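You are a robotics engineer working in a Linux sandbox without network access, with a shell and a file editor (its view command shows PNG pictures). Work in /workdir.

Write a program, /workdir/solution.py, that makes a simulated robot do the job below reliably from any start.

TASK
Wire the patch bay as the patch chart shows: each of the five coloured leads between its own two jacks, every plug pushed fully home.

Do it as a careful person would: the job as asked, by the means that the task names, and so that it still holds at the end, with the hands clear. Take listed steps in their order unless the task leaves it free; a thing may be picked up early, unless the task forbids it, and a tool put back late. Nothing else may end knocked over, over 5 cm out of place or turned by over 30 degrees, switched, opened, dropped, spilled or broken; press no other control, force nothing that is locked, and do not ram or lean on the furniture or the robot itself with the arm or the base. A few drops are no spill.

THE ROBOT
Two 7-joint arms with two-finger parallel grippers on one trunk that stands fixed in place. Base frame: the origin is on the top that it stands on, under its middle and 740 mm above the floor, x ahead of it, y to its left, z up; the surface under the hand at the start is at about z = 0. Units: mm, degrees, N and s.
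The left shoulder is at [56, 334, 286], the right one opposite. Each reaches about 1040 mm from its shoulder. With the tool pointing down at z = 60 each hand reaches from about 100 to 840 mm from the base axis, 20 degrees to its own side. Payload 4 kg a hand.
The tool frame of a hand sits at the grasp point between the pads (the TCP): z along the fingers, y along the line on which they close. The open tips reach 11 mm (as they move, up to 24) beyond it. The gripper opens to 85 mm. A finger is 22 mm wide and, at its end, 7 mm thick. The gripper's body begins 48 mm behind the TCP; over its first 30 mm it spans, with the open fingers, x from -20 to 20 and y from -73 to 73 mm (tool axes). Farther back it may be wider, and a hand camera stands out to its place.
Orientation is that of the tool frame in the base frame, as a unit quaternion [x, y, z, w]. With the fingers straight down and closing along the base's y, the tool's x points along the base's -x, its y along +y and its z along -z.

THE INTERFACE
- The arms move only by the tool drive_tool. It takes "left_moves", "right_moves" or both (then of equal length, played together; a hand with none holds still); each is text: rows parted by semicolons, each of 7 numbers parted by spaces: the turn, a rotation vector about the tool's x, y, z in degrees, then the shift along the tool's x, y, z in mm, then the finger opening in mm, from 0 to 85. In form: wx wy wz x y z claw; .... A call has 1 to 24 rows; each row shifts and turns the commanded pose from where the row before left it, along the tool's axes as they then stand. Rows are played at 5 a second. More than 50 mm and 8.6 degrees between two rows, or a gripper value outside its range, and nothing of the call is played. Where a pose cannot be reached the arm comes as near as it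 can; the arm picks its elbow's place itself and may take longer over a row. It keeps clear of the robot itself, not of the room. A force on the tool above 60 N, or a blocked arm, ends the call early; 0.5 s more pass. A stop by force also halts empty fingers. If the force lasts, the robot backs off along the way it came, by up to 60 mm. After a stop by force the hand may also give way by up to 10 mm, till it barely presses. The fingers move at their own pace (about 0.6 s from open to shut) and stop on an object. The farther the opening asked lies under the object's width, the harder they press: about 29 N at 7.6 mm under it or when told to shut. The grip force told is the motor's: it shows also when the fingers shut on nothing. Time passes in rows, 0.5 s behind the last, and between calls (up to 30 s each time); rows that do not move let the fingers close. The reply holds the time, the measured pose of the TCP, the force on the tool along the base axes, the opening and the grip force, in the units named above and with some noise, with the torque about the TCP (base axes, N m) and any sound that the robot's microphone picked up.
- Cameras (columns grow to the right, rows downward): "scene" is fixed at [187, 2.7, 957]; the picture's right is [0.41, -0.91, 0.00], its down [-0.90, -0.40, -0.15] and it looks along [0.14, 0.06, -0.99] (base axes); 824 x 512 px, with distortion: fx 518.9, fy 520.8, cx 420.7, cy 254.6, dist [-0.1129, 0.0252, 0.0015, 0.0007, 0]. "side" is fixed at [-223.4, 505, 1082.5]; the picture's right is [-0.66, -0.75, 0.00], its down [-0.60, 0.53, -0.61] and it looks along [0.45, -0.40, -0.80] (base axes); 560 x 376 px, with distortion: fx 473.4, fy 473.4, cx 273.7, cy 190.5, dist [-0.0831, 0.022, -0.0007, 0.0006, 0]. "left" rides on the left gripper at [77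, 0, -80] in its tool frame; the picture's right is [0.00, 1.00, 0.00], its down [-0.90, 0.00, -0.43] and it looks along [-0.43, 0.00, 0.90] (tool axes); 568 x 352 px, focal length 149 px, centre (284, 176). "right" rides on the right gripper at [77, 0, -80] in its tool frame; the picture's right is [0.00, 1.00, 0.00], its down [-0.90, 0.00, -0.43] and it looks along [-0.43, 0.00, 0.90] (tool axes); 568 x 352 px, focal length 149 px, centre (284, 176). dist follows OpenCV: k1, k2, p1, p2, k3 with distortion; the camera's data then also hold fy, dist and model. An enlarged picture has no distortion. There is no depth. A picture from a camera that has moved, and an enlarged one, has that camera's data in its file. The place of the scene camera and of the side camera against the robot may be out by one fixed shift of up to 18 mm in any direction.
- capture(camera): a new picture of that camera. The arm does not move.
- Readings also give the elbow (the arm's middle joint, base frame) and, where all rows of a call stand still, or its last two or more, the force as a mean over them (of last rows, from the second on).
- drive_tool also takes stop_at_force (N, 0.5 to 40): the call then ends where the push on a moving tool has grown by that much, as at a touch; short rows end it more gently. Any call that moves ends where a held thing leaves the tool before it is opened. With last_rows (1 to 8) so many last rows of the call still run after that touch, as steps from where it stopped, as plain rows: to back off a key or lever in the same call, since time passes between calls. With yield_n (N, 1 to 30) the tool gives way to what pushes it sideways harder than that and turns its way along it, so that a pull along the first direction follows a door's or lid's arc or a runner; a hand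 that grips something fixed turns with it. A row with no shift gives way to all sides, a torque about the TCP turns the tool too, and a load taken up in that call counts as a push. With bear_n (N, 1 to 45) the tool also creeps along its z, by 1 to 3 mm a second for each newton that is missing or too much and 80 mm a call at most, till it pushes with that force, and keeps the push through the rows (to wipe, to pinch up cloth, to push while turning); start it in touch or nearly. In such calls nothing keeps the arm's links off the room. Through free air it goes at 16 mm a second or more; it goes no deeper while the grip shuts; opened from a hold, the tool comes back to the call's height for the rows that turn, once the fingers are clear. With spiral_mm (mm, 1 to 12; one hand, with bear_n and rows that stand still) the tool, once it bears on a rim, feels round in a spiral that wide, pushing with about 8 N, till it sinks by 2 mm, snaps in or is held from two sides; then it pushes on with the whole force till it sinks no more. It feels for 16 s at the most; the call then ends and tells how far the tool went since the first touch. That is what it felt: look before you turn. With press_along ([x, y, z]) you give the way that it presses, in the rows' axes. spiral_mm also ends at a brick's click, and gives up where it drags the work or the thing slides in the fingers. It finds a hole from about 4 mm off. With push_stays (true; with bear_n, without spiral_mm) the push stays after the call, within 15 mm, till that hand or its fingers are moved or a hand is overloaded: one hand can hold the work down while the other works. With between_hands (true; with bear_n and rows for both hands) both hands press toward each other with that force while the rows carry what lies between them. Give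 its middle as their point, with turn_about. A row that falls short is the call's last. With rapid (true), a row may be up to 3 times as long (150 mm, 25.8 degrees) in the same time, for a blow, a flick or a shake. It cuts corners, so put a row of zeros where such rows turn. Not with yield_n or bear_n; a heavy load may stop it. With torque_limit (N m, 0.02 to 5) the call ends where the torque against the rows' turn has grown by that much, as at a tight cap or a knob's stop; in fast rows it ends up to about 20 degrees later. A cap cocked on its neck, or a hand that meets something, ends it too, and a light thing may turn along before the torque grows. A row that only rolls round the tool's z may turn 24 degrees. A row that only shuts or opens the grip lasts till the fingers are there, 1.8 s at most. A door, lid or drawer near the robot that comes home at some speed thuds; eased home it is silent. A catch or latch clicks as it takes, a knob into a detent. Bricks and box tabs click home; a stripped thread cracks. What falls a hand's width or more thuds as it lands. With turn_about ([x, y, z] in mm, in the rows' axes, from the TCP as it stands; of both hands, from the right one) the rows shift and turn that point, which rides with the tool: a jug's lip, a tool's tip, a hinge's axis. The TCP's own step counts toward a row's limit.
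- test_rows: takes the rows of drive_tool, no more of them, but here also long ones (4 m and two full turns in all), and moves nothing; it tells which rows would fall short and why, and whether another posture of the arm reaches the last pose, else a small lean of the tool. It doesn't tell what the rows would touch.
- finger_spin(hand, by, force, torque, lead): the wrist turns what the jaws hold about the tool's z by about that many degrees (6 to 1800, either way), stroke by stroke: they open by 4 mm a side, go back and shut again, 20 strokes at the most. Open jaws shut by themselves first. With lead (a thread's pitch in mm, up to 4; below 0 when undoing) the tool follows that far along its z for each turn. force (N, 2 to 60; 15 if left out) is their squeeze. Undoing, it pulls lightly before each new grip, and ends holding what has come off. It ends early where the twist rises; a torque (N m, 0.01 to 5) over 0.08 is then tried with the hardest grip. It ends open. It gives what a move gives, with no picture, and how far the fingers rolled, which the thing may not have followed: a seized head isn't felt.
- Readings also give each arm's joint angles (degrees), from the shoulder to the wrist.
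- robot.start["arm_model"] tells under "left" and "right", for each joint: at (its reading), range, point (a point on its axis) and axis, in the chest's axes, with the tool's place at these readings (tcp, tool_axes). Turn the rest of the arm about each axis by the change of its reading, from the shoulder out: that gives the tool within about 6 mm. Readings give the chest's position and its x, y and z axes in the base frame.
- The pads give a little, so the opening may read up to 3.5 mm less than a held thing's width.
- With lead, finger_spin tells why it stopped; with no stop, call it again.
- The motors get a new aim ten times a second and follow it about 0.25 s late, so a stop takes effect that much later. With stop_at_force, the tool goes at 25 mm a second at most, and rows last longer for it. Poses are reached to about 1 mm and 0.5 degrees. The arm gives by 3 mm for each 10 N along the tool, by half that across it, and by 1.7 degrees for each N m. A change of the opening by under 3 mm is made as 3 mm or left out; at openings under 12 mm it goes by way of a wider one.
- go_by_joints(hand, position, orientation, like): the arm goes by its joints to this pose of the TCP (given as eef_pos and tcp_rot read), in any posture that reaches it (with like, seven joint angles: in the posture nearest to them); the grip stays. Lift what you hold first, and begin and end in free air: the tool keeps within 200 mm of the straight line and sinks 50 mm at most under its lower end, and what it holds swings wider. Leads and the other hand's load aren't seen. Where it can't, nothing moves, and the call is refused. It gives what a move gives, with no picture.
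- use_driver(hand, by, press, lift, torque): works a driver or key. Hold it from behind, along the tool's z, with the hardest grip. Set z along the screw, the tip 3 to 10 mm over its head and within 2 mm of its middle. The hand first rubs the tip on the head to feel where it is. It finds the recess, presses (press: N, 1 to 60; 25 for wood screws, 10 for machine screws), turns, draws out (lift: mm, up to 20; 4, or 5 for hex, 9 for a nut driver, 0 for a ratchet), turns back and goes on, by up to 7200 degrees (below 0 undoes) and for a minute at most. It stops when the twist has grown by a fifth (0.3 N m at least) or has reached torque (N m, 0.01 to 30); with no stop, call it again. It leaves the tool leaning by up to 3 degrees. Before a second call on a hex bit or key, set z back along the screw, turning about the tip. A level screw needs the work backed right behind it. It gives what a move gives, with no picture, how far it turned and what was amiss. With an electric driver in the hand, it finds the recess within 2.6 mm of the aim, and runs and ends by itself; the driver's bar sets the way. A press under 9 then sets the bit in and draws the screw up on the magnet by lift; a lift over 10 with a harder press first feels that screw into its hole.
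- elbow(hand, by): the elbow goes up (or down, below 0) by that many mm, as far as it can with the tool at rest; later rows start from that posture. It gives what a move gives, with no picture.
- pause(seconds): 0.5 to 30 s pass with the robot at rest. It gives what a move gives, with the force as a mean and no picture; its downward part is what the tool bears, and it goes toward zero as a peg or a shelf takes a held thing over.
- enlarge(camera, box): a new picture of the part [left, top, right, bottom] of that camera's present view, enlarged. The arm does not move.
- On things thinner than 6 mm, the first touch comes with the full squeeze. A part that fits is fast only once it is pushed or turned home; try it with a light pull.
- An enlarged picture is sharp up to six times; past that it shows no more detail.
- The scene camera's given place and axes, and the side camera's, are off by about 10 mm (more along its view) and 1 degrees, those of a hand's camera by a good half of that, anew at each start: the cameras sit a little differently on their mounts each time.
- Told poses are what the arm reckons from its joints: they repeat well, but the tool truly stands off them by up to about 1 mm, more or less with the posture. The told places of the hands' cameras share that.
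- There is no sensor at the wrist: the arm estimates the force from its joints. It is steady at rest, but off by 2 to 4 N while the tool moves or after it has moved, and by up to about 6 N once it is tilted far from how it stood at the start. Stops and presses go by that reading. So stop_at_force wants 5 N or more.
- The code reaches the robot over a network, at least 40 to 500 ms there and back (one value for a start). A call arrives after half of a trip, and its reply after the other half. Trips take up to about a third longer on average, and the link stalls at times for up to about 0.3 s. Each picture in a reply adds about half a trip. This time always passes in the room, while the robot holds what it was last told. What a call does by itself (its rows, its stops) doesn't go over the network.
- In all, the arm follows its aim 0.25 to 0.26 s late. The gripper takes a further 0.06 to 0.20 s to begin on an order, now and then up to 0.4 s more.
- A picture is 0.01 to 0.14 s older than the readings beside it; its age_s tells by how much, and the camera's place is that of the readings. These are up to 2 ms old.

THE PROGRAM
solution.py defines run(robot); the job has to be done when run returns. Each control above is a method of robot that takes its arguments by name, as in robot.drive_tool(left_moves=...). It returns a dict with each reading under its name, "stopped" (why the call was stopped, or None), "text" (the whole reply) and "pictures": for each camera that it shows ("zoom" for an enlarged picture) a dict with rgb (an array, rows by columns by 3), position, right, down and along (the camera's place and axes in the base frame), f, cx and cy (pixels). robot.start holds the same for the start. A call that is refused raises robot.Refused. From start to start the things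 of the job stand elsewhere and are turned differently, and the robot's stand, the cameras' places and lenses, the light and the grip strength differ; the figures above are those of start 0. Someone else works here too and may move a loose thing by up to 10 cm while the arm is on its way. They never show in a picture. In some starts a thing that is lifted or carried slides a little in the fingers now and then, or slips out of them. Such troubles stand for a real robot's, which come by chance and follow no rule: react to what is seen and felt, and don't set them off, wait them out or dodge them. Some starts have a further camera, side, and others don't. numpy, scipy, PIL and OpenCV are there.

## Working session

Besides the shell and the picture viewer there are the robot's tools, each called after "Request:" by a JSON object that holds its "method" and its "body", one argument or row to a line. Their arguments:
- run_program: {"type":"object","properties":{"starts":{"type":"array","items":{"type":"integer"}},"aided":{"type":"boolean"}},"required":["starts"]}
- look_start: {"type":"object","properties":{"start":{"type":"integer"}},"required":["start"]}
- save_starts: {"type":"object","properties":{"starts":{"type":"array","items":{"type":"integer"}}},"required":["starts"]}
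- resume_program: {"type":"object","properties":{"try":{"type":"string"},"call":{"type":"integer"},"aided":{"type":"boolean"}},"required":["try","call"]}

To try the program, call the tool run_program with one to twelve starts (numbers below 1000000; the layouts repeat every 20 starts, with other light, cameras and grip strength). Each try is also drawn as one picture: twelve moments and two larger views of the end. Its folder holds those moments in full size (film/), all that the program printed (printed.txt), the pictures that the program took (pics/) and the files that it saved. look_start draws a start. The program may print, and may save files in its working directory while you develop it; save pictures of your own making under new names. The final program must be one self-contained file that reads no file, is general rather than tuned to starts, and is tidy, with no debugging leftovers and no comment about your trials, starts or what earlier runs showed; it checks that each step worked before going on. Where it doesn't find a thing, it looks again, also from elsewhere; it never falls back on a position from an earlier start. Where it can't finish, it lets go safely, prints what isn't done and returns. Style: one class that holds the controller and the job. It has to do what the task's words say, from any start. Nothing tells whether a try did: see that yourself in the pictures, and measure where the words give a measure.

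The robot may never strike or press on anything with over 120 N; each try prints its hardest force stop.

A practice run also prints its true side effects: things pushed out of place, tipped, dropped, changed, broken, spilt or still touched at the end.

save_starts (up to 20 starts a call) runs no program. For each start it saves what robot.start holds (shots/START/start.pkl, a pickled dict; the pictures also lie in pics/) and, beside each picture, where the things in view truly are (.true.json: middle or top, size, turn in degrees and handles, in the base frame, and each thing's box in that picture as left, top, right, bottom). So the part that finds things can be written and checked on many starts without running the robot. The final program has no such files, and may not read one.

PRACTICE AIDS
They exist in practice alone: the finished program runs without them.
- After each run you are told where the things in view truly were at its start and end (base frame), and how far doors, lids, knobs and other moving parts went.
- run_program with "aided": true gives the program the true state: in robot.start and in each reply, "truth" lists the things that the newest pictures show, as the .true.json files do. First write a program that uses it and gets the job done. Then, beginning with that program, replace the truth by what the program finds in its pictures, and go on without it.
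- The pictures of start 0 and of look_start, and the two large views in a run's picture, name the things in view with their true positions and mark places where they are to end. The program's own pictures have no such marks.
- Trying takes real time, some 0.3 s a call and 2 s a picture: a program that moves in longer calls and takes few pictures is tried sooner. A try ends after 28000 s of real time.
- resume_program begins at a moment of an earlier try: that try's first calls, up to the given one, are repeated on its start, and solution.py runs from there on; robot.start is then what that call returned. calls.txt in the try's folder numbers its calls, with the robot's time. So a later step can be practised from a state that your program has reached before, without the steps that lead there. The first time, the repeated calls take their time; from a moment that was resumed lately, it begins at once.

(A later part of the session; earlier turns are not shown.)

```bash
cd /workdir; cat src/d_see.py src/z_dev.py
```

```text
    # ------------------------------------------------------------ pictures

    def corrected(self, picture, mount):
        """The picture with its camera's place and axes set right by a mount's shift and turn."""
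        axes = np.column_stack([picture["right"], picture["down"], picture["along"]])
        right, down, along = (axes @ Rotation.from_rotvec(mount[3:], degrees=True).as_matrix()).T
        return dict(picture, position=picture["position"] + axes @ mount[:3], right=right, down=down, along=along)

    def told_camera(self, hand):
        """The hand's camera as it stands now, from its place on the tool at the start."""
        start = self.robot.start
        first = start["pictures"][hand]
        place, axes = self.tool(hand)
        turn = axes @ Rotation.from_quat(start[hand + "_tcp_rot"]).as_matrix().T
        return dict(first, position=place + turn @ (first["position"] - start[hand + "_eef_pos"]),
                    **{axis: turn @ first[axis] for axis in ("right", "down", "along")})

    def photograph(self, hand, points, radius):
        """An enlarged picture of these points and of what lies within the radius round them."""
        mount = self.mounts.get(hand, np.zeros(6))
        camera = self.corrected(self.told_camera(hand), mount)
        around = np.reshape(points, (-1, 1, 3)) + radius * np.array(
            [camera["right"], -camera["right"], camera["down"], -camera["down"]])
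        pixels = project(camera, around.reshape(-1, 3))
        size = np.array(camera["rgb"].shape[1::-1], float)
        low, high = np.clip(pixels.min(0), 0, size), np.clip(pixels.max(0), 0, size)
        half = size / 2 * np.clip(((high - low) / size).max(), 1 / 6, 1)
        middle = np.clip((low + high) / 2, half, size - half)
        box = [int(x) for x in np.rint(np.r_[middle - half, middle + half])]
        told = self.ask("enlarge", camera=hand, box=box)["pictures"]["zoom"]
        return dict(self.corrected(told, mount), cast=self.casts.get(hand))

    def views_of(self, hand, target, distance, slants=(0.0, 20.0, 35.0), sweep=0.0):
        """Options that hold the hand's camera this far from a target and then sweep it sideways."""
        options = []
        for heading in self.stance(hand)[3] + np.arange(-180.0, 180.0, 22.5):
            for slant in slants:
                stance = stance_with(CAMERA_AT + [0, 0, distance], target, heading, slant)
                route = side_steps(stance, sweep)
                if self.route_clearance(hand, route) > 10:
                    options.append({"route": route, "cost": slant / 30 + self.loop_cost(stance[None])[0]})
        return options

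    def fresh_view(self, hand, options, seen_from):
        """Goes to the view that differs most from the last few, and adds it to them; False if there is none."""
        for option in options if seen_from else ():
            apart = Rotation.from_matrix(axes_of(option["route"][0])) * Rotation.concatenate(seen_from[-4:]).inv()
            option["cost"] = -np.minimum(np.degrees(apart.magnitude()), 100).min() / 15
        plan = self.choose(hand, options)
        if plan:
            self.begin(plan)
            seen_from.append(Rotation.from_matrix(self.tool(hand)[1]))
        return bool(plan)

    def search(self, score, start, spread, rounds=12, count=200):
        """Climbs a score by random trials in a narrowing cloud; the best trial and its score."""
        best, cloud = np.array(start, float), np.diag(np.square(spread, dtype=float))
        for _ in range(rounds):
            trials = self.random.multivariate_normal(best, cloud, count)
            trials[0] = best
            scores = score(trials)
            order = np.argsort(-scores)
            steps = trials[order[:count // 8]] - best
            best, cloud = trials[order[0]], 0.25 * cloud + 0.6 * steps.T @ steps / len(steps)
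        return best, scores[order[0]]

    # ------------------------------------------------------------ the bay

    @staticmethod
    def ring_map(grey, step):
        """How much each pixel of a top view looks like the middle of a jack, from -1 to 1."""
        reach = int(11 / step)
        radius = np.hypot(*np.mgrid[-reach:reach + 1, -reach:reach + 1]) * step
        ring = (ramp(radius, 2.7, 4.3) * ramp(radius, 8.8, 7.2)).astype(np.float32)
        seen = cv2.erode((grey > 0).astype(np.float32), np.ones(radius.shape))
        return np.pad(cv2.matchTemplate(grey, ring, cv2.TM_CCOEFF_NORMED), reach) * seen

    def find_bay(self, picture, middle, half):
        """The bay's x, y and heading from its grid of jacks, the share of them that show, and the grid's scale."""
        step = 1.5
        points = grid(np.add(half, 114), step) + np.r_[middle, BAY_TOP]
        rings = ramp(self.ring_map(sample(picture, log_grey(picture), points), step), 0.35, 0.75)
        rings = cv2.GaussianBlur(cv2.dilate(rings, np.ones((3, 3))), (0, 0), 0.7)
        edge, (rows, cols) = int(114 / step), rings.shape
        best = (None, -1.0, 1.0)
        for heading in np.arange(-200.0, -20.0, 1.5):
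            for scale in (0.92, 0.96, 1.0, 1.04, 1.08):
                offsets = np.rint(scale * JACKS @ turned(heading).T / step).astype(int)
                total = sum(rings[edge + j:rows - edge + j, edge + i:cols - edge + i] for i, j, _ in offsets)
                _, share, _, (col, row) = cv2.minMaxLoc(total / len(JACKS))
                if share > best[1]:
                    best = (np.r_[points[row + edge, col + edge, :2], heading], share, scale)
        return best

    def ring_sightings(self, picture, bay, scale):
        """The jacks that show plainly in a picture, and their pixels."""
        step, axes = 0.33, turned(bay[2])
        marks, pixels = [], []
        for jack in JACKS:
            middle = np.r_[bay[:2], BAY_TOP] + scale * axes @ jack
            grey = sample(picture, log_grey(picture), middle + scale * grid((19, 19), step) @ axes.T)
            quality, offset = self.peak(self.ring_map(grey, step))
            if quality > 0.7 and grey.min() > 0:
                marks.append(jack)
                pixels.append(project(picture, middle + scale * axes @ np.r_[offset * step, 0]))
        return np.reshape(marks, (-1, 3)), np.reshape(pixels, (-1, 2))

    @staticmethod
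    def peak(match):
        """The height of a map's peak and its place from the map's middle, to a part of a pixel."""
        _, height, _, (col, row) = cv2.minMaxLoc(match)
        if not (0 < row < match.shape[0] - 1 and 0 < col < match.shape[1] - 1):
            return 0.0, np.zeros(2)
        lines = np.array([match[row, col - 1:col + 2], match[row - 1:row + 2, col]])
        fine = (lines[:, 2] - lines[:, 0]) / np.maximum(4 * lines[:, 1] - 2 * lines[:, 0] - 2 * lines[:, 2], 1e-9)
        return height, [col, row] + fine - (np.array(match.shape[::-1]) - 1) / 2

    @staticmethod
    def top_points(pose, marks):
        """Marks of the bay's top in the base frame, for a pose of x, y, heading, rise and two tilts."""
        tilt = Rotation.from_rotvec([pose[4], pose[5], 0], degrees=True).as_matrix()
        return np.r_[pose[:2], BAY_TOP + pose[3]] + marks @ (turned(pose[2]) @ tilt).T

    def calibrate(self, hand):
        """Looks at the jacks from several sides and works out how the hand's camera sits on its mount."""
        sightings, seen_from = [], []
        for count in range(12):
            distance, slants = (230.0, (-40.0, -30.0)) if count % 2 else (290.0, (0.0, 20.0, 35.0))
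            if not self.fresh_view(hand, self.views_of(hand, self.on_bay(np.zeros(3)), distance, slants), seen_from):
                continue
            for radius in (60.0, 170.0):
                picture = self.photograph(hand, self.on_bay(JACKS), radius)
                bay, share, scale = self.find_bay(picture, self.bay[:2], (130, 130))
                if share > 0.6:
                    self.bay = bay
                    marks, pixels = self.ring_sightings(picture, bay, scale)
                    sightings += [(picture, marks, pixels)] * (len(marks) >= 6)
                    break
            if len(sightings) >= 6 and self.fit_mount(hand, sightings[-6:]):
                return True
        return False

    def fit_mount(self, hand, sightings):
        """Fits the camera's mount and the bay's pose to sightings of the jacks; False if they disagree."""
        def misses(x):
            return [(project(self.corrected(picture, x[:6]), self.top_points(x[6:], marks)) - pixels).ravel()
                    for picture, marks, pixels in sightings]

        def misfit(x):
            return np.r_[np.concatenate(misses(x)), x[:3] / 20, x[3:6] / 3, x[9] / 1.5, x[10:] / 0.5]

        x = least_squares(misfit, np.r_[np.zeros(6), self.bay, np.zeros(3)], loss="soft_l1").x
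        sightings = [(picture, *self.ring_sightings(self.corrected(picture, x[:6]), x[6:9], 1.0))
                     for picture, _, _ in sightings]
        x = least_squares(misfit, x, loss="soft_l1", f_scale=0.5).x
        self.last_quality = [np.abs(miss).mean() if len(miss) else 9 for miss in misses(x)]
        if any(len(miss) < 8 or np.abs(miss).mean() > 0.8 for miss in misses(x)):
            return False
        self.mounts[hand], self.bay = x[:6], x[6:9]
        pictures = [self.corrected(picture, x[:6]) for picture, _, _ in sightings]
        self.learn_top(hand, pictures, self.top_points(x[6:], grid(BAY_HALF - [14, 3], MAP_STEP)))
        return True

    def learn_top(self, hand, pictures, points):
        """Notes the camera's cast on the bay's grey top and, the first time, the print on that top."""
        colours = np.vstack([sample(picture, picture["rgb"], points[::8, ::8]).reshape(-1, 3) for picture in pictures])
        self.casts[hand] = np.median(log_hue(colours[colours.max(1) > 0])[:2], 1)
        if self.print_map is None:
            details = [fine_detail(sample(picture, log_grey(picture), points), 4 / MAP_STEP) for picture in pictures]
            self.print_map = np.mean(details, 0).astype(np.float32)

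    def match_top(self, picture, bay, reach, shrink, window=np.s_[:, :]):
        """How well the print on the bay's top fits a picture near a pose, and the shift that fits best."""
        step = MAP_STEP * shrink
        known = cv2.GaussianBlur(self.print_map, (0, 0), shrink / 2)[window][::shrink, ::shrink]
        corner = grid(BAY_HALF - [14, 3], MAP_STEP)[window][0, 0]
        border = int(reach / step)
        rows, cols = np.mgrid[-border:known.shape[0] + border, -border:known.shape[1] + border] * step
        points = self.top_points(np.r_[bay, 0, 0, 0], corner + np.stack([cols, rows, 0 * rows], -1))
        grey = cv2.GaussianBlur(log_grey(picture), (0, 0), shrink / 3)
        seen = fine_detail(sample(picture, grey, points), 4 / step)
        energy = cv2.matchTemplate(seen * seen, np.ones_like(known), cv2.TM_CCORR)
        own = np.sum(known * known)
        quality, offset = self.peak(cv2.matchTemplate(seen, known, cv2.TM_CCORR) / np.sqrt(own * np.maximum(energy, own)))
        return quality, (turned(bay[2]) @ np.r_[offset * step, 0])

    def track_bay(self, picture, reach=12, turns=np.arange(-2.0, 2.1, 1.0), least=0.25):
        """Brings the bay's pose up to date from a picture; False if it doesn't show there."""
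        poses = self.bay + np.outer(turns, UP)
        qualities, shifts = zip(*(self.match_top(picture, pose, reach, 3) for pose in poses))
        best = int(np.argmax(qualities))
        self.last_quality = qualities[best]
        if qualities[best] < least or best in (0, len(poses) - 1):
            return False
        low, high, next_high = qualities[best - 1:best + 2]
        turn = (turns[1] - turns[0]) * (next_high - low) / (4 * high - 2 * low - 2 * next_high)
        self.bay = poses[best] + shifts[best] + turn * UP
        return True

    def look_for_bay(self, hand):
        """Checks on the bay from where the hand is, far round its last pose if need be; whether it shows."""
        camera = self.told_camera(hand)
        sights = unit(self.on_bay(JACKS) - camera["position"])
        if np.mean((sights[:, 2] < -0.5) & (sights @ camera["along"] > 0.6)) < 0.5:
            return False
        picture = self.photograph(hand, self.on_bay(JACKS), 130.0)
        return self.track_bay(picture) or self.track_bay(picture, 140, np.arange(-90.0, 90.1, 1.5), 0.28)

    def jack_places(self, picture):
        """Where the jacks are, in height too, from how the pieces of the bay's print lie in a picture."""
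        spots, size = grid(BAY_HALF - [14, 3], MAP_STEP), int(32 / MAP_STEP)
        marks, pixels = [], []
        for row in range(0, len(spots) - size + 1, size // 2):
            for col in range(0, spots.shape[1] - size + 1, size // 2):
                window = np.s_[row:row + size, col:col + size]
                ink = np.square(self.print_map[window])
                quality, shift = self.match_top(picture, self.bay, 4, 1, window) if ink.mean() > 0.08 else (0.0, None)
                if quality > 0.6:
                    marks.append(np.average(spots[window].reshape(-1, 3), 0, ink.ravel()))
                    pixels.append(project(picture, self.on_bay(marks[-1]) + shift))
        marks, pixels = np.reshape(marks, (-1, 3)), np.reshape(pixels, (-1, 2))

        def misfit(pose):
            return np.r_[(project(picture, self.top_points(pose, marks)) - pixels).ravel(),
                         (pose[:3] - self.bay) / [4, 4, 2], pose[3] / 1.5, pose[4:] / 0.3]

        pose = least_squares(misfit, np.r_[self.bay, 0, 0, 0], loss="soft_l1", f_scale=0.5).x
        self.last_quality = (len(marks), pose[3], np.median(np.abs(misfit(pose))))
        return self.top_points(pose, JACKS)

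    # ------------------------------------------------------------ the chart

    @staticmethod
    def on_chart(charts, spots):
        """Spots of the chart's face, counted from the middle of its diagram, for a batch of chart poses."""
        up_face = spots[:, 1] + CHART_PANEL_AT
        local = np.column_stack([spots[:, 0], up_face * np.sin(CHART_LEAN), up_face * np.cos(CHART_LEAN)])
        return (charts * [1, 1, 0])[:, None] + local @ turned(charts[:, 2]).transpose(0, 2, 1)

    def find_chart(self, pictures):
        """The chart's x, y and heading, from its dark diagram on the pale card, and how plainly it shows."""
        along = np.linspace(-0.9, 0.9, 8)
        rim = np.vstack([[(t, s) for t in along for s in (-1, 1)], [(s, t) for t in along[1:-1] for s in (-1, 1)]])
        normals = np.where(np.abs(rim) == 1, rim, 0)
        dark = [rim * CHART_PANEL_HALF - normals * inset for inset in (3, 8)]
        pale = [rim * CHART_PANEL_HALF + normals * [wide, high] for wide, high in ((4, 3), (30, 5), (65, 4))]
        greys = [cv2.GaussianBlur(log_grey(picture), (0, 0), 1.0) for picture in pictures]

        def score(charts):
            total = 0.0
            for picture, grey in zip(pictures, greys):
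                inside = sample(picture, grey, self.on_chart(charts, np.vstack(dark))).reshape(len(charts), 2, -1)
                outside = sample(picture, grey, self.on_chart(charts, np.vstack(pale))).reshape(len(charts), 3, -1)
                contrast = ramp(outside[:, :, None] - inside[:, None], 0.1, 0.8) * (inside[:, None] > 0)
                total = total + contrast.mean((1, 2, 3))
            return total / len(pictures)

        aside, behind, turn = np.meshgrid(np.arange(-260, 261, 20), np.arange(90, 350, 6), np.arange(-21, 22, 6))
        places = self.on_bay(np.stack([aside, behind, 0 * turn], -1).reshape(-1, 3))
        charts = np.column_stack([places[:, :2], self.bay[2] + turn.ravel()])
        starts = charts[np.argsort(-score(charts))[:4]]
        return max((self.search(score, start, [8, 8, 3]) for start in starts), key=lambda found: found[1])

    def read_chart(self, picture):
        """Each colour's two jacks, from the dots of the diagram; None if they don't read plainly."""
        spots = (CHART_DOTS[:, None] + grid((3, 3), 1.5)[..., :2].reshape(-1, 2)).reshape(-1, 2)
        colours = sample(picture, picture["rgb"], self.on_chart(self.chart[None], spots)).reshape(len(JACKS), -1, 3)
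        red, blue, light = log_hue(np.median(colours, 1), picture["cast"])
        names = list(HUES)
        hues = np.array([HUES[name] for name in names for _ in range(2)])
        cost = np.hypot(red[:, None] - hues[:, 0], blue[:, None] - hues[:, 1])
        whites = [name == "white" for name in names for _ in range(2)]
        cost[:, whites] += (light.max() - light)[:, None]
        dots, slots = linear_sum_assignment(cost)
        if cost[dots, slots].max() > 0.55:
            return None
        return {name: sorted(dots[slots // 2 == k].tolist()) for k, name in enumerate(names)}



import pickle, time, functools, traceback
np.set_printoptions(precision=1, suppress=True, linewidth=200)
MAX_PLACES = 10


class Proxy:
    def __init__(self, robot):
        self._r = robot; self.start = robot.start; self.Refused = robot.Refused; self.n = 0; self.zooms = 0; self.truth = None; self.t = 0
    def __getattr__(self, name):
        def call(**kw):
            try: r = getattr(self._r, name)(**kw)
            except self.Refused as e:
                print("    !! refused after call", self.n, name, str(e)[:400], {k: np.round(v, 2).tolist() for k, v in kw.items() if k in ("position", "like")}); raise
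            self.n += 1
            self.t = r.get("t", self.t); self.truth = r.get("truth", self.truth)
            if name == "enlarge": self.zooms += 1
            if r.get("stopped") and "stop_at_force" not in kw: print("    !! call", self.n, r["stopped"])
            if "heard" in r["text"] and "snap" not in r["text"]: print("    !! call", self.n, r["text"][r["text"].index("heard"):][:60])
            return r
        return call


class Dev(PatchBayJob):
    pics = []
    places = 0
    STATE = "openings parked active casts print_map mounts bay chart wiring seated loose desk setbacks proud".split()
    def say(self, *a): print(f"[{self.robot.n} t{self.robot.t:.0f} r{time.time()-self.t0:.0f}]", *a, flush=True)
    def true_plugs(self, colour):
        return [t for t in self.robot.truth or [] if t["name"] == colour + " plug"]
    def photograph(self, hand, points, radius):
        p = super().photograph(hand, points, radius)
        self.pics.append(dict(p, rgb=None, zoom=self.robot.zooms, call=self.robot.n, hand=hand, tool=self.tool(hand), truth=self.robot.truth, bay=self.bay.copy(), tag=getattr(self, "tag", None)))
        self.tag = None
        return p
    def calibrate(self, hand):
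        ok = super().calibrate(hand); self.say("calib", hand, ok, "res", np.round(np.max(getattr(self, "last_quality", 0)), 2), np.round(self.mounts.get(hand, 0), 2).tolist(), self.bay); return ok
    def survey(self, target, *a, **k):
        ok = super().survey(target, *a, **k)
        self.say("survey", self.active, self.in_bay(target[:3])[:2].round(), "" if ok else "SURVEY FAILED", " ".join(k[0] + str(np.r_[self.in_bay(p[:3]) + UP * BAY_TOP, wrap(p[3] - self.bay[2]), p[4]].round().astype(int).tolist()).replace(" ", "") for k, v in self.loose.items() for p in v)); return ok
    def wire(self, colour, variety=0.0):
        self.states[self.robot.n] = pickle.dumps({k: getattr(self, k) for k in self.STATE})
        self.places += 1
        if self.places > MAX_PLACES: raise RuntimeError("dev cap")
        self.colour = colour; self.say("WIRE", colour); super().wire(colour, variety)
    def best_pick(self, plugs):
        plan = super().best_pick(plugs)
        if plan: self.say(" pick", plan["hand"], "cost %.1f" % plan["cost"], "angle", plan["grasp"]["hold"][3], "roll", plan["grasp"]["roll"], "head %.0f" % wrap(plan["route"][3][3] - self.bay[2]), "swing" * (plan["swing"] is not None))
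        else: self.say(" NO PICK", plugs)
        return plan
    def begin(self, plan):
        r = super().begin(plan)
        if "spot" in plan: self.say(" show", plan["hand"], "first", plan["first"], {h[0]: (w["jack"], round(wrap(w["stance"][3] - self.bay[2])), int(w["hold"][3]), "anew" * ("anew" in w)) for h, w in plan["ways"].items()}, "cost %.1f" % plan["cost"], "heads %.0f/%.0f" % (wrap(plan["route"][0][3] - self.bay[2]), wrap(plan["stance"][3] - self.bay[2])), "z %.0f slant %.0f" % (plan["spot"][2], plan["route"][0][5]), "swing" * (plan["swing"] is not None), "" if r else "FAILED")
        elif not r: self.say("  BEGIN FAILED", plan["hand"], plan["swing"] is not None, self.stance(plan["hand"]), plan["route"][0], self.readings["stopped"])
        return r
    def park(self, hand):
        super().park(hand)
        if hand not in self.parked: self.say("  PARK FAILED", hand, self.stance(hand), self.readings[hand + "_joint angles"])
    def lift(self, hand, plug):
        r = super().lift(hand, plug)
        if not r or self.tool(hand)[0][2] < 400: self.say("  LIFT", r, self.stance(hand), self.readings["stopped"], self.readings[hand + "_contact_force"], self.readings[hand + "_opening"])
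        return r
    def work_free(self, hand, plug):
        n = self.robot.n; r = super().work_free(hand, plug); self.say("  WORK FREE", r, self.cord_entry(plug), "calls", self.robot.n - n, self.in_bay(self.tool(hand)[0])); return r
    def find_hanging(self, pictures, colour, near, reach, least):
        r = super().find_hanging(pictures, colour, near, reach, least); p, fit, edges, every = self.last_hang; tr = ""
        for q in self.pics[-2:]: q["tag"] = ("hang", colour, near, reach)
        for t in self.true_plugs(colour):
            d = plug_points(p, (10,))[0] - t["centre"]
            if t["centre"][2] < 400: tr = ("true tilt", t.get("tilt"), "err", d @ turned(self.stance(self.active)[3]))
        self.say("  hang", "NONE" * (r is None), "off", (p[:3] - near) @ turned(self.stance(self.active)[3]), "tilt %.0f fit %.2f edges %.2f" % (p[4] + 90, fit, edges), np.round(every, 2).tolist(), *tr); return r
    def catch(self, hand, *a):
        r = super().catch(hand, *a)
        if r is None: self.say("  CATCH FAILED", self.trail[-5:])
        else: self.say("  caught angle", r[3], "head %.0f" % wrap(self.stance(hand)[3] - self.bay[2]), self.stance(hand)[4:])
        return r
    def hand_over(self, hand, low): self.say("  HAND OVER"); super().hand_over(hand, low)
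    def take_seated(self, jack): self.say("  PULL", jack); return super().take_seated(jack)
    def sight(self, plan, colour):
        r = super().sight(plan, colour)
        if r is None: self.say("  NOT SIGHTED", self.loose[colour], self.readings["stopped"])
        return r
    def take(self, plan, plug):
        g = super().take(plan, plug)
        if g is None: self.say("  TAKE FAILED", self.trail[-5:], plug)
        return g
    def drive(self, hand, rows, **guard):
        r = super().drive(hand, rows, **guard); self.trail = getattr(self, "trail", [])[-8:] + [(self.robot.n, round(self.readings[hand + "_opening"]), round(self.readings[hand + "_eef_pos"][2]), "stop" * (not r))]; return r
    def rise_of(self, views, jack):
        r = super().rise_of(views, jack); self.rises.append("%d:%.0f/%.2f" % (jack, *r)); return r
    def inspect(self):
        self.rises = []; old = set(self.seated); super().inspect(); self.say("inspect", " ".join(self.rises), "STRUCK" * bool(old - set(self.seated)), old - set(self.seated) or "", self.proud or "")
    def measure_hold(self, hand, hold):
        self.tag = ("hold", self.colour, hold); r = super().measure_hold(hand, hold); h = self.last_hold[0]
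        place, axes = self.tool(hand); tr = ""
        for t in self.true_plugs(self.colour):
            c = (np.array(t["centre"]) - place) @ axes
            if np.linalg.norm(c) < 60: tr = ("true", t.get("tilt"), "dcentre", held_point(h, 10) - c)
        self.hold_text = (h - hold, "%.2f" % self.last_hold[2], "tilt %.1f" % np.degrees(np.arccos(-(axes @ hold_way(h))[2])), *tr)
        if r is None or self.last_hold[2] < 1.15 or abs(h[3] - hold[3]) > 10: self.say("  HOLD", "NONE" * (r is None), *self.hold_text)
        return r
    def line_up(self, hand, jack, hold):
        r = super().line_up(hand, jack, hold); self.line_text = (jack, self.bay, np.round(self.last_quality, 2).tolist(), *getattr(self, "hold_text", ()))
        if r is None: self.say("  LINE UP FAILED", *self.line_text, self.readings[hand + "_opening"])
        return r
    def enter(self, hand, home, offsets):
        self.last_tips = []; r = super().enter(hand, home, offsets)
        if r is None: self.tag = "stuck"; self.photograph(hand, home[:3] - 25 * UP, 45.0)
        if r is None or np.abs(r - home).max() > 0: self.say("  ENTER", "MISSED" if r is None else ((r - home)[:3] @ turned(home[3]))[:2], np.array(self.last_tips), *self.line_text)
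        return r
    def push_home(self, hand, home):
        r = super().push_home(hand, home)
        if not r: self.tag = "stuck"; self.photograph(hand, home[:3] - 25 * UP, 45.0)
        self.say("  push" if r else "  PUSH FAILED", np.array(self.last_push), *getattr(self, "line_text", ())[:1], "head %.0f" % wrap(home[3] - self.bay[2]), *getattr(self, "hold_text", ())); return r
    def wiring_order(self):
        r = super().wiring_order(); self.say("order", " ".join("%s%.1f" % (c[0], self.last_costs[c, frozenset(r[:k])] ** (2 / 3)) for k, c in enumerate(r))); return r
    def lay_down(self, hand): super().lay_down(hand); self.say("  LAID DOWN", self.in_bay(self.tool(hand)[0]))
    def look_for_bay(self, hand):
        old = self.bay.copy(); r = super().look_for_bay(hand)
        if np.abs(self.bay - old).max() > 4: self.say("  BAY", r, self.bay - old, "%.2f" % self.last_quality)
        return r


def resumed(robot, name, call):
    J = Dev.__new__(Dev); P = Proxy(robot); now = robot.start
    P.start = pickle.load(open(f"/workdir/runs/{name}/log.pkl", "rb")).get("start") or pickle.load(open(f"/workdir/shots/{name.split('start')[1]}/start.pkl", "rb"))
    J.__init__(P); J.readings = now; P.n = call; J.t0 = time.time(); J.pics = []; J.states = {}
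    states = pickle.load(open(f"/workdir/runs/{name}/log.pkl", "rb"))["states"]
    for k, v in pickle.loads(states[max(c for c in states if c <= call)]).items(): setattr(J, k, v)
    return J


def finish(J, todo):
    try:
        todo()
    except Exception:
        print(traceback.format_exc()[-900:] if "dev cap" not in traceback.format_exc() else "DEV CAP")
    pickle.dump({"pics": J.pics, "states": J.states, "start": J.robot.start}, open("log.pkl", "wb"))
    J.say("END seated", len(J.seated), "places", J.places)


def run(robot):
    J = Dev(Proxy(robot)); J.t0 = time.time(); J.pics = []; J.states = {}
    finish(J, J.run)
```

```bash
cd /workdir; cat src/e_plugs.py
```

```text
    # ------------------------------------------------------------ the plugs

    @staticmethod
    def tint_map(picture, colour):
        """For each pixel, how much it has a lead's colour and how dark it is."""
        red, blue, light = log_hue(cv2.GaussianBlur(picture["rgb"], (0, 0), 0.7), picture["cast"])
        usual = np.percentile(light, 60)
        hue = np.array(HUES[colour])
        if colour == "white":
            tint = ramp(np.hypot(red - hue[0], blue - hue[1]), 0.24, 0.1) * ramp(light, usual - 0.45, usual - 0.1)
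        else:
            along = (red * hue[0] + blue * hue[1]) / np.hypot(*hue)
            tint = ramp(along / np.hypot(*hue), 0.4, 0.68) * ramp(along / (np.hypot(red, blue) + 1e-6), 0.8, 0.92)
        return np.dstack([tint, ramp(light, usual - 0.25, usual - 0.8)]).astype(np.float32)

    @staticmethod
    def plug_score(picture, tints, plugs):
        """How well each of a batch of plug poses fits a picture: about 1 for a true one, 0 for none."""
        middle, axis = plugs[:, :3], pin_way(plugs)
        sight = unit(middle - picture["position"])
        across = unit(np.cross(axis, sight) + 1e-9)
        away, lengthwise = np.cross(across, axis), np.cross(sight, across)
        facing = np.sign(np.sum(axis * sight, 1))[:, None]
        frame = np.stack([axis, across, -facing * away, lengthwise], 1)

        def side(sign, margins):
            return [(t, sign * (BARREL_RADIUS + m), 0, 0) for t in (-15, -9, -3, 3, 9, 15) for m in margins]

        def ends(margins):
            return [(t * BARREL_HALF, s * 5.0, t * 4.9, t * m) for t in (-1, 1) for s in (-1, 1) for m in margins]

        def mean_at(spots):
            return sample(picture, tints, middle[:, None] + np.array(spots, float) @ frame).mean(1)

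        inner, outer = (-0.6, -2.0, -5.0), (0.6, 2.0, 4.5)
        inside, beyond = mean_at(side(-1, inner) + side(1, inner) + 2 * ends(inner)), mean_at(ends(outer))
        beside = np.sort([mean_at(side(sign, outer))[:, 0] for sign in (-1, 1)], 0)     # its twin may lie on one side
        boot, pin = (mean_at([(t * end, 0, 0, 0) for t in (21, 23, 25)]) for end in (-1, 1))
        return inside[:, 0] - 0.5 * beyond[:, 0] - [0.4, 0.1] @ beside + 0.2 * (boot[:, 1] - pin[:, 1])

    @staticmethod
    def edge_map(picture, blur):
        """For each pixel, the products of the colour gradients, taken against the light round it: xx, xy and yy."""
        light = np.square(picture["rgb"].astype(np.float32) + 8)
        image, gain = cv2.GaussianBlur(light, (0, 0), blur), cv2.GaussianBlur(light, (0, 0), blur + 3) ** -0.75
        gx, gy = (cv2.Scharr(image, -1, *order) * gain * (blur / 128) for order in ((1, 0), (0, 1)))
        return np.dstack([(gx * gx).sum(2), (gx * gy).sum(2), (gy * gy).sum(2)])

    @staticmethod
    def edge_score(picture, edges, plugs):
        """How strong the edges are along the outline of each of a batch of plug poses."""
        middle, axis = plugs[:, None, :3], pin_way(plugs)[:, None]
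        t, aside, off, weights, slope = OUTLINE.T
        centres = middle + t[:, None] * axis
        sight = unit(centres - picture["position"])
        across = unit(np.cross(axis, sight) + 1e-9)
        away = np.cross(across, axis)
        side = np.where(OUTLINE_KIND == 1, -np.sign(t * np.sum(axis * sight, -1)), -1.0)
        points = centres + aside[:, None] * across + (side * off)[..., None] * away
        tangents = np.where(OUTLINE_KIND[:, None] == 0, axis + slope[:, None] * across, unit(
            off[:, None] * across - (side * aside)[..., None] * away))
        x, y = np.moveaxis(unit(project(picture, points + tangents) - project(picture, points) + 1e-9), -1, 0)
        xx, xy, yy = np.moveaxis(sample(picture, edges, points, cv2.INTER_CUBIC), -1, 0)
        normal = np.sqrt(np.maximum(y * y * xx - 2 * x * y * xy + x * x * yy, 0))
        along = np.sqrt(np.maximum(x * x * xx + 2 * x * y * xy + y * y * yy, 0))
        return np.log1p(np.maximum(normal - 0.7 * along, 0) / 0.25) @ weights / weights.sum()

    def floor_under(self, points):
        return BAY_TOP * np.all(np.abs(self.in_bay(points)[..., :2]) < BAY_HALF, -1)

    def barrel_rays(self, picture, tints):
        """Rays from the camera to the blobs of a colour that are as thick as a barrel."""
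        barrel = picture["f"] * 2 * BARREL_RADIUS / picture["position"][2]
        blobs = cv2.GaussianBlur(tints[..., 0], (0, 0), barrel / 2.2) - cv2.GaussianBlur(tints[..., 0], (0, 0), 2 * barrel)
        size = int(1.5 * barrel) | 1
        rows, cols = np.nonzero((blobs == cv2.dilate(blobs, np.ones((size, size)))) & (blobs > 0.27))
        best = np.argsort(-blobs[rows, cols])[:12]
        rays = ray_of(picture, np.column_stack([cols[best], rows[best]]))
        return rays[rays[:, 2] < -0.2]

    def plug_scorer(self, pictures, colour):
        """A function that scores plug poses in these pictures: by colour, or by blurred or sharp edges too."""
        tints = [self.tint_map(picture, colour) for picture in pictures]
        for picture in pictures:
            if "edges" not in picture:
                picture["edges"] = [self.edge_map(picture, blur) for blur in (2.2, 1.0)]

        def score(plugs, sharpness=None):
            fits = [self.plug_score(picture, tint, plugs) for picture, tint in zip(pictures, tints)]
            fit = (np.mean(fits, 0) + np.min(fits, 0)) / 2
            if sharpness is None:
                return fit
            edges = [self.edge_score(picture, picture["edges"][sharpness], plugs) for picture in pictures]
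            return np.mean(edges, 0) + (1.0, 0.4)[sharpness] * fit

        return score, tints

    def find_plugs(self, pictures, colour):
        """The plugs of a colour that a pair of pictures shows, each with its score, the plainest first."""
        fit_of, tints = self.plug_scorer(pictures, colour)

        def score(plugs, sharpness=None):
            ends = plug_points(plugs, (-BARREL_HALF, BARREL_HALF, PIN_TIP - 3))
            sunk = np.maximum([4.0, 4.0, 0.0] + self.floor_under(ends) * [1, 1, 0] - ends[..., 2], 0).max(1)
            return fit_of(plugs, sharpness) - 0.02 * sunk

        def polish(start):
            rough, _ = self.search(lambda plugs: score(plugs, 0), start, [1.5, 1.5, 2.5, 4, 9], rounds=6, count=100)
            return self.search(lambda plugs: score(plugs, 1), rough, [0.5, 0.5, 1, 1, 3], rounds=9, count=100)

        def rough_fit(origin, ray):
            """The best fit on or right beside a ray that is none of the plugs known so far."""
            trials = np.column_stack([origin + np.outer((heights - origin[2]) / ray[2], ray), headings, rises])
            flat = trials[(heights == heights[0]) & (rises == 0)]
            trials = np.vstack([trials, *(flat + [x, y, 0, 0, 0] for x, y, _ in grid((12, 12), 4).reshape(-1, 3))])
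            for plug in known:
                trials = trials[np.linalg.norm(np.cross(trials[:, :3] - origin, unit(plug[:3] - origin)), axis=1) > 11]
            scores = score(trials) - 0.001 * np.abs(trials[:, 4]) if len(trials) else np.zeros(1)
            best = (None, 0.0)
            for _ in range(4):
                if scores.max() > 0.35 and best[1] < 0.8:
                    start = trials[np.argmax(scores)]
                    best = max(best, self.search(score, start, [3, 3, 3, 8, 10], rounds=6, count=80), key=lambda pair: pair[1])
                    scores[np.abs(wrap(trials[:, 3] - start[3])) < 45] = 0.0
            return best

        def is_new(plug):
            return self.room_distance(plug[:3]) > -2 and all(
                to_segment(plug_points(plug, (-8, 0, 8)), *plug_points(other, (-45, BARREL_HALF))).min() > 10 for other in known)

        heights, headings, rises = (x.ravel() for x in np.meshgrid(
            np.r_[7.0, 14:130:8], np.arange(0, 360, 20.0), [0, -30, 30, -60, -85]))
        known = [self.seated_plug(jack) for jack in self.seated]
        found = []
        for picture, tint in zip(pictures, tints):
            for ray in self.barrel_rays(picture, tint):
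                for _ in range(2):
                    plug, fit = rough_fit(picture["position"], ray)
                    if fit < 0.6 or not is_new(plug):
                        break
                    tilts = (0, -25, -50, -75) if plug[2] > 18 else (0,)
                    plug, edges = max((polish(np.r_[plug[:3], plug[3] + turn, tilt]) for turn in (0, 180) for tilt in tilts),
                                      key=lambda pair: pair[1])
                    if is_new(plug):
                        known.append(plug)
                        found.append((plug, fit_of(plug[None])[0], edges))
        return sorted(found, key=lambda each: -each[1])

    @staticmethod
    def spot_map(picture, image, place, radius):
        """For each pixel of an image, how much it stands out as part of a spot of about this radius at a place."""
        size = radius * picture["f"] / ((place - picture["position"]) @ picture["along"])
        disc = cv2.getStructuringElement(cv2.MORPH_ELLIPSE, (int(4 * size) | 1,) * 2)
        return cv2.morphologyEx(cv2.GaussianBlur(image, (0, 0), size / 2.5), cv2.MORPH_TOPHAT, disc)

    def find_hanging(self, pictures, colour, near, reach, least):
        """The plug that a pair of pictures shows hanging pin down within reach of a place; or None.

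        It is sought round the spots that both pictures show as dark as its boot or of its barrel's colour.
        """
        fit_of, tints = self.plug_scorer(pictures, colour)
        boots = [self.spot_map(picture, -log_grey(picture), near, 3.8) for picture in pictures]
        barrels = [self.spot_map(picture, tint[..., 0], near, BARREL_RADIUS + 2) for picture, tint in zip(pictures, tints)]

        def in_both(images, points):
            return np.min([sample(picture, image, points) for picture, image in zip(pictures, images)], 0)

        def posed(trials):
            """Plug poses for places and tilts toward x and y."""
            return np.column_stack([trials[:, :3], heading_of(trials[:, 3:]), np.hypot(*trials[:, 3:].T) - 90])

        def score(trials, sharpness):
            dark = in_both(boots, plug_points(posed(trials), [BOOT_MIDDLE]))[:, 0]
            return (fit_of(posed(trials), sharpness) + np.interp(dark, (0.1, 0.6, 1.4), (0.0, 0.3, 0.5))
                    - ramp(np.hypot(*trials[:, 3:].T), 45, 75))

        def polish(start):
            rough, _ = self.search(lambda trials: score(trials, 0), start, [2, 2, 3, 5, 5], rounds=6, count=100)
            return max((self.search(lambda trials: score(trials, 1), each, [0.7, 0.7, 0.7, 2, 2], rounds=9, count=100)
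                        for each in (start, rough)), key=lambda pair: pair[1])

        tilted = np.pad(grid((49, 49), 7).reshape(-1, 3)[:, :2], ((0, 0), (3, 0)))
        space = near + grid((reach, reach), 3).reshape(-1, 1, 3) + np.outer(np.arange(-0.7 * reach, reach, 3), UP)
        starts = []
        for images, along, count in ((boots, BOOT_MIDDLE, 50), (barrels, 0.0, 30)):
            spots, marks = (space - along * UP).reshape(-1, 3), in_both(images, space - along * UP).ravel()
            for _ in range(count):
                spots, marks = spots[marks > 0.15], marks[marks > 0.15]
                if len(spots):
                    spot = spots[np.argmax(marks)]
                    trials = np.column_stack([spot - along * pin_way(posed(tilted)), tilted[:, 3:]])
                    starts += [self.search(lambda trials: score(trials, 1), trials[np.argmax(score(trials, sharpness))],
                                           [1.5, 1.5, 1.5, 4, 4], rounds=2, count=40) for sharpness in (0, 1)]
                    marks[np.linalg.norm(spots - spot, axis=1) < 7] = 0.0
        found = [polish(start) for start, _ in sorted(starts, key=lambda pair: -pair[1])[:8]]
        best, plainness = max(found, key=lambda pair: pair[1], default=(np.r_[near, 0, 0], 0.0))
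        self.last_hang = (posed(best[None])[0], fit_of(posed(best[None]))[0], plainness, sorted(e for _, e in found))
        return posed(best[None])[0] if plainness > least else None

    def seated_plug(self, jack):
        return np.r_[self.on_bay(JACKS[jack]) + UP * (BARREL_HALF + self.proud.get(jack, 0.0)), 0.0, -90.0]

    def open_jacks(self, colour):
        return [jack for jack in self.wiring[colour] if jack not in self.seated]

    def loose_plugs(self, pictures, colour):
        """The plugs of a colour that show plainly in a pair of pictures and are not seated."""
        plugs = [plug for plug, fit, edges in self.find_plugs(pictures, colour) if fit > 0.68 and fit + edges > 2.03]
        return [self.settled(plug, pictures) for plug in plugs[:len(self.open_jacks(colour))]]

    def settled(self, plug, pictures):
        """A plug that seems near the surface under it, moved along the line of sight to rest on that surface."""
        ends = plug_points(plug, (-BARREL_HALF, BARREL_HALF, PIN_TIP - 2))
        thickness = np.array([BARREL_RADIUS, BARREL_RADIUS, 0]) * np.cos(np.radians(plug[4])) + [0, 0, 2.5]
        gap = np.min(ends[:, 2] - thickness - self.floor_under(ends))
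        sight = plug[:3] - np.mean([picture["position"] for picture in pictures], 0)
        if abs(gap) > np.linalg.norm(sight) / 70:
            return plug
        return np.r_[plug[:3] - gap * sight / min(sight[2], -0.5 * np.linalg.norm(sight)), plug[3:]]

    def take_pair(self, hand, route, target, radius):
        """Pictures of a target from each of two stances, or None if the hand doesn't get there."""
        pictures = []
        for stance in route:
            if not self.move(hand, [stance]):
                return None
            pictures.append(self.photograph(hand, target, radius))
        return pictures

    def note_plugs(self, pictures, colours):
        """Brings what is known of the loose plugs of these colours up to date from a pair of pictures."""
        def in_view(plug):
            pixels = np.array([project(picture, plug[:3]) / picture["rgb"].shape[1::-1] for picture in pictures])
            return np.all((pixels > 0.08) & (pixels < 0.92))

        for colour in colours:
            seen = self.loose_plugs(pictures, colour)
            unseen = [old for old in self.loose[colour]
                      if not in_view(old) and all(np.linalg.norm(old[:3] - new[:3]) > 15 for new in seen)]
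            self.loose[colour] = (seen + unseen)[:len(self.open_jacks(colour))]
            self.desk += [plug[:2] for plug in seen if plug[2] < 10]

    def survey(self, spot, variety=0.0):
        """Looks down on a spot of the desk and notes the bay and the loose plugs; False if no hand can."""
        target = np.r_[spot[:2], 0.0]
        for hand in (self.active, other_than(self.active)):
            options = [dict(view, cost=view["cost"] + variety * self.random.random())
                       for view in self.views_of(hand, target, 360.0, sweep=90.0)]
            if hand != self.active:
                if not self.choose(hand, options):
                    break
                self.take_turn(hand)
            plan = self.choose(hand, options)
            pictures = plan and self.begin(plan) and self.take_pair(hand, plan["route"], target, 190.0)
            if pictures:
                if not self.track_bay(pictures[1], least=0.33):
                    self.look_for_bay(hand)
                self.note_plugs(pictures, [colour for colour in self.wiring if self.open_jacks(colour)])
                return True
        return False

    def search_desk(self, colours, count, enough, variety=0.0):
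        """Surveys so many spots at most, until enough of the loose plugs of each of these colours are known."""
        spots = self.on_bay(np.array([[x, y, -BAY_TOP] for x, y in (
            (225, -40), (-225, -40), (40, 130), (0, -150), (0, 0), (-190, 110), (230, 110), (-180, -170), (180, -170),
            (380, -30), (-380, -30), (0, -280))], float))
        for spot in spots[:count]:
            if all(len(self.loose[colour]) >= enough for colour in colours):
                return
            self.survey(spot, variety=variety)

    def rise_of(self, views, jack):
        """How far a jack's plug stands proud in these views of the bay, and how plainly it shows at all."""
        rises = np.arange(-3.0, PIN_LENGTH - 1)
        fits = [self.plug_score(picture, self.tint_map(picture, self.seated[jack]),
                                np.array([[*places[jack] + (BARREL_HALF + rise) * UP, 0.0, -90.0] for rise in rises]))
                for picture, places in views]
        fit = np.cbrt(np.mean(np.maximum(fits, 0) ** 3, 0))
        return rises[np.argmax(fit + 0.04 * (rises == 0))], fit.max()

    def measure_hold(self, hand, hold):
        """How the plug sits in the fingers now, if it was last known to sit in this hold; None if it doesn't show."""
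        place, axes = self.tool(hand)
        picture = self.photograph(hand, place + np.array([held_point(hold, t) for t in (-26, 46)]) @ axes.T, 16.0)
        edges = [self.edge_map(picture, blur) for blur in (2.2, 1.0)]
        contact = held_point(hold, -AHEAD)

        def score(holds, sharpness):
            ways = hold_way(holds)
            way = ways @ axes.T
            plugs = np.column_stack([place + holds[:, :3] @ axes.T, heading_of(way), np.degrees(np.arcsin(way[:, 2]))])
            moved = held_point(holds, -AHEAD) - contact
            along = np.sum(moved * ways, 1)
            changes = np.column_stack([np.linalg.norm((moved - along[:, None] * ways)[:, ::2], axis=1) / 0.8, along / 2.5,
                                       moved[:, 1] / 1.0, (holds[:, 3:] - hold[3:]) / 2.0])
            return self.edge_score(picture, edges[sharpness], plugs) - 0.025 * np.log1p(changes ** 2 / 3).sum(1)

        def moved_by(turn, slide):
            start = hold + [0, 0, 0, turn, 0]
            start[:3] = contact + (AHEAD + slide) * hold_way(start)
            return start

        def polish(start):
            return self.search(lambda holds: score(holds, 1), start, [0.7, 0.3, 0.7, 2, 0.7], rounds=10, count=120)

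        starts = [moved_by(turn, slide) for turn in (-26, -13, 0, 13, 26, 40) for slide in (-6, -2, 2, 7, 12)]
        rough = [self.search(lambda holds: score(holds, 0), start, [1.5, 0.6, 1.5, 4, 1.5], rounds=4, count=64) for start in starts]
        rough.sort(key=lambda pair: -pair[1])
        found, fit = max((polish(start) for start, _ in rough[:6]), key=lambda pair: pair[1])
        sight = unit(found[:3] - CAMERA_AT)
        found, fit = max([(found, fit)] + [polish(found + np.r_[deeper * sight, turn, 0])
                                           for deeper, turn in ((-6, 0), (-3, 0), (3, 0), (6, 0), (-2, -5), (2, 5))],
                         key=lambda pair: pair[1])
        self.last_hold = (found, 0, fit)
        return found if fit > 1.08 or (fit > 0.8 and np.linalg.norm((found - hold) / [6, 3, 6, 14, 6]) < 1) else None
```

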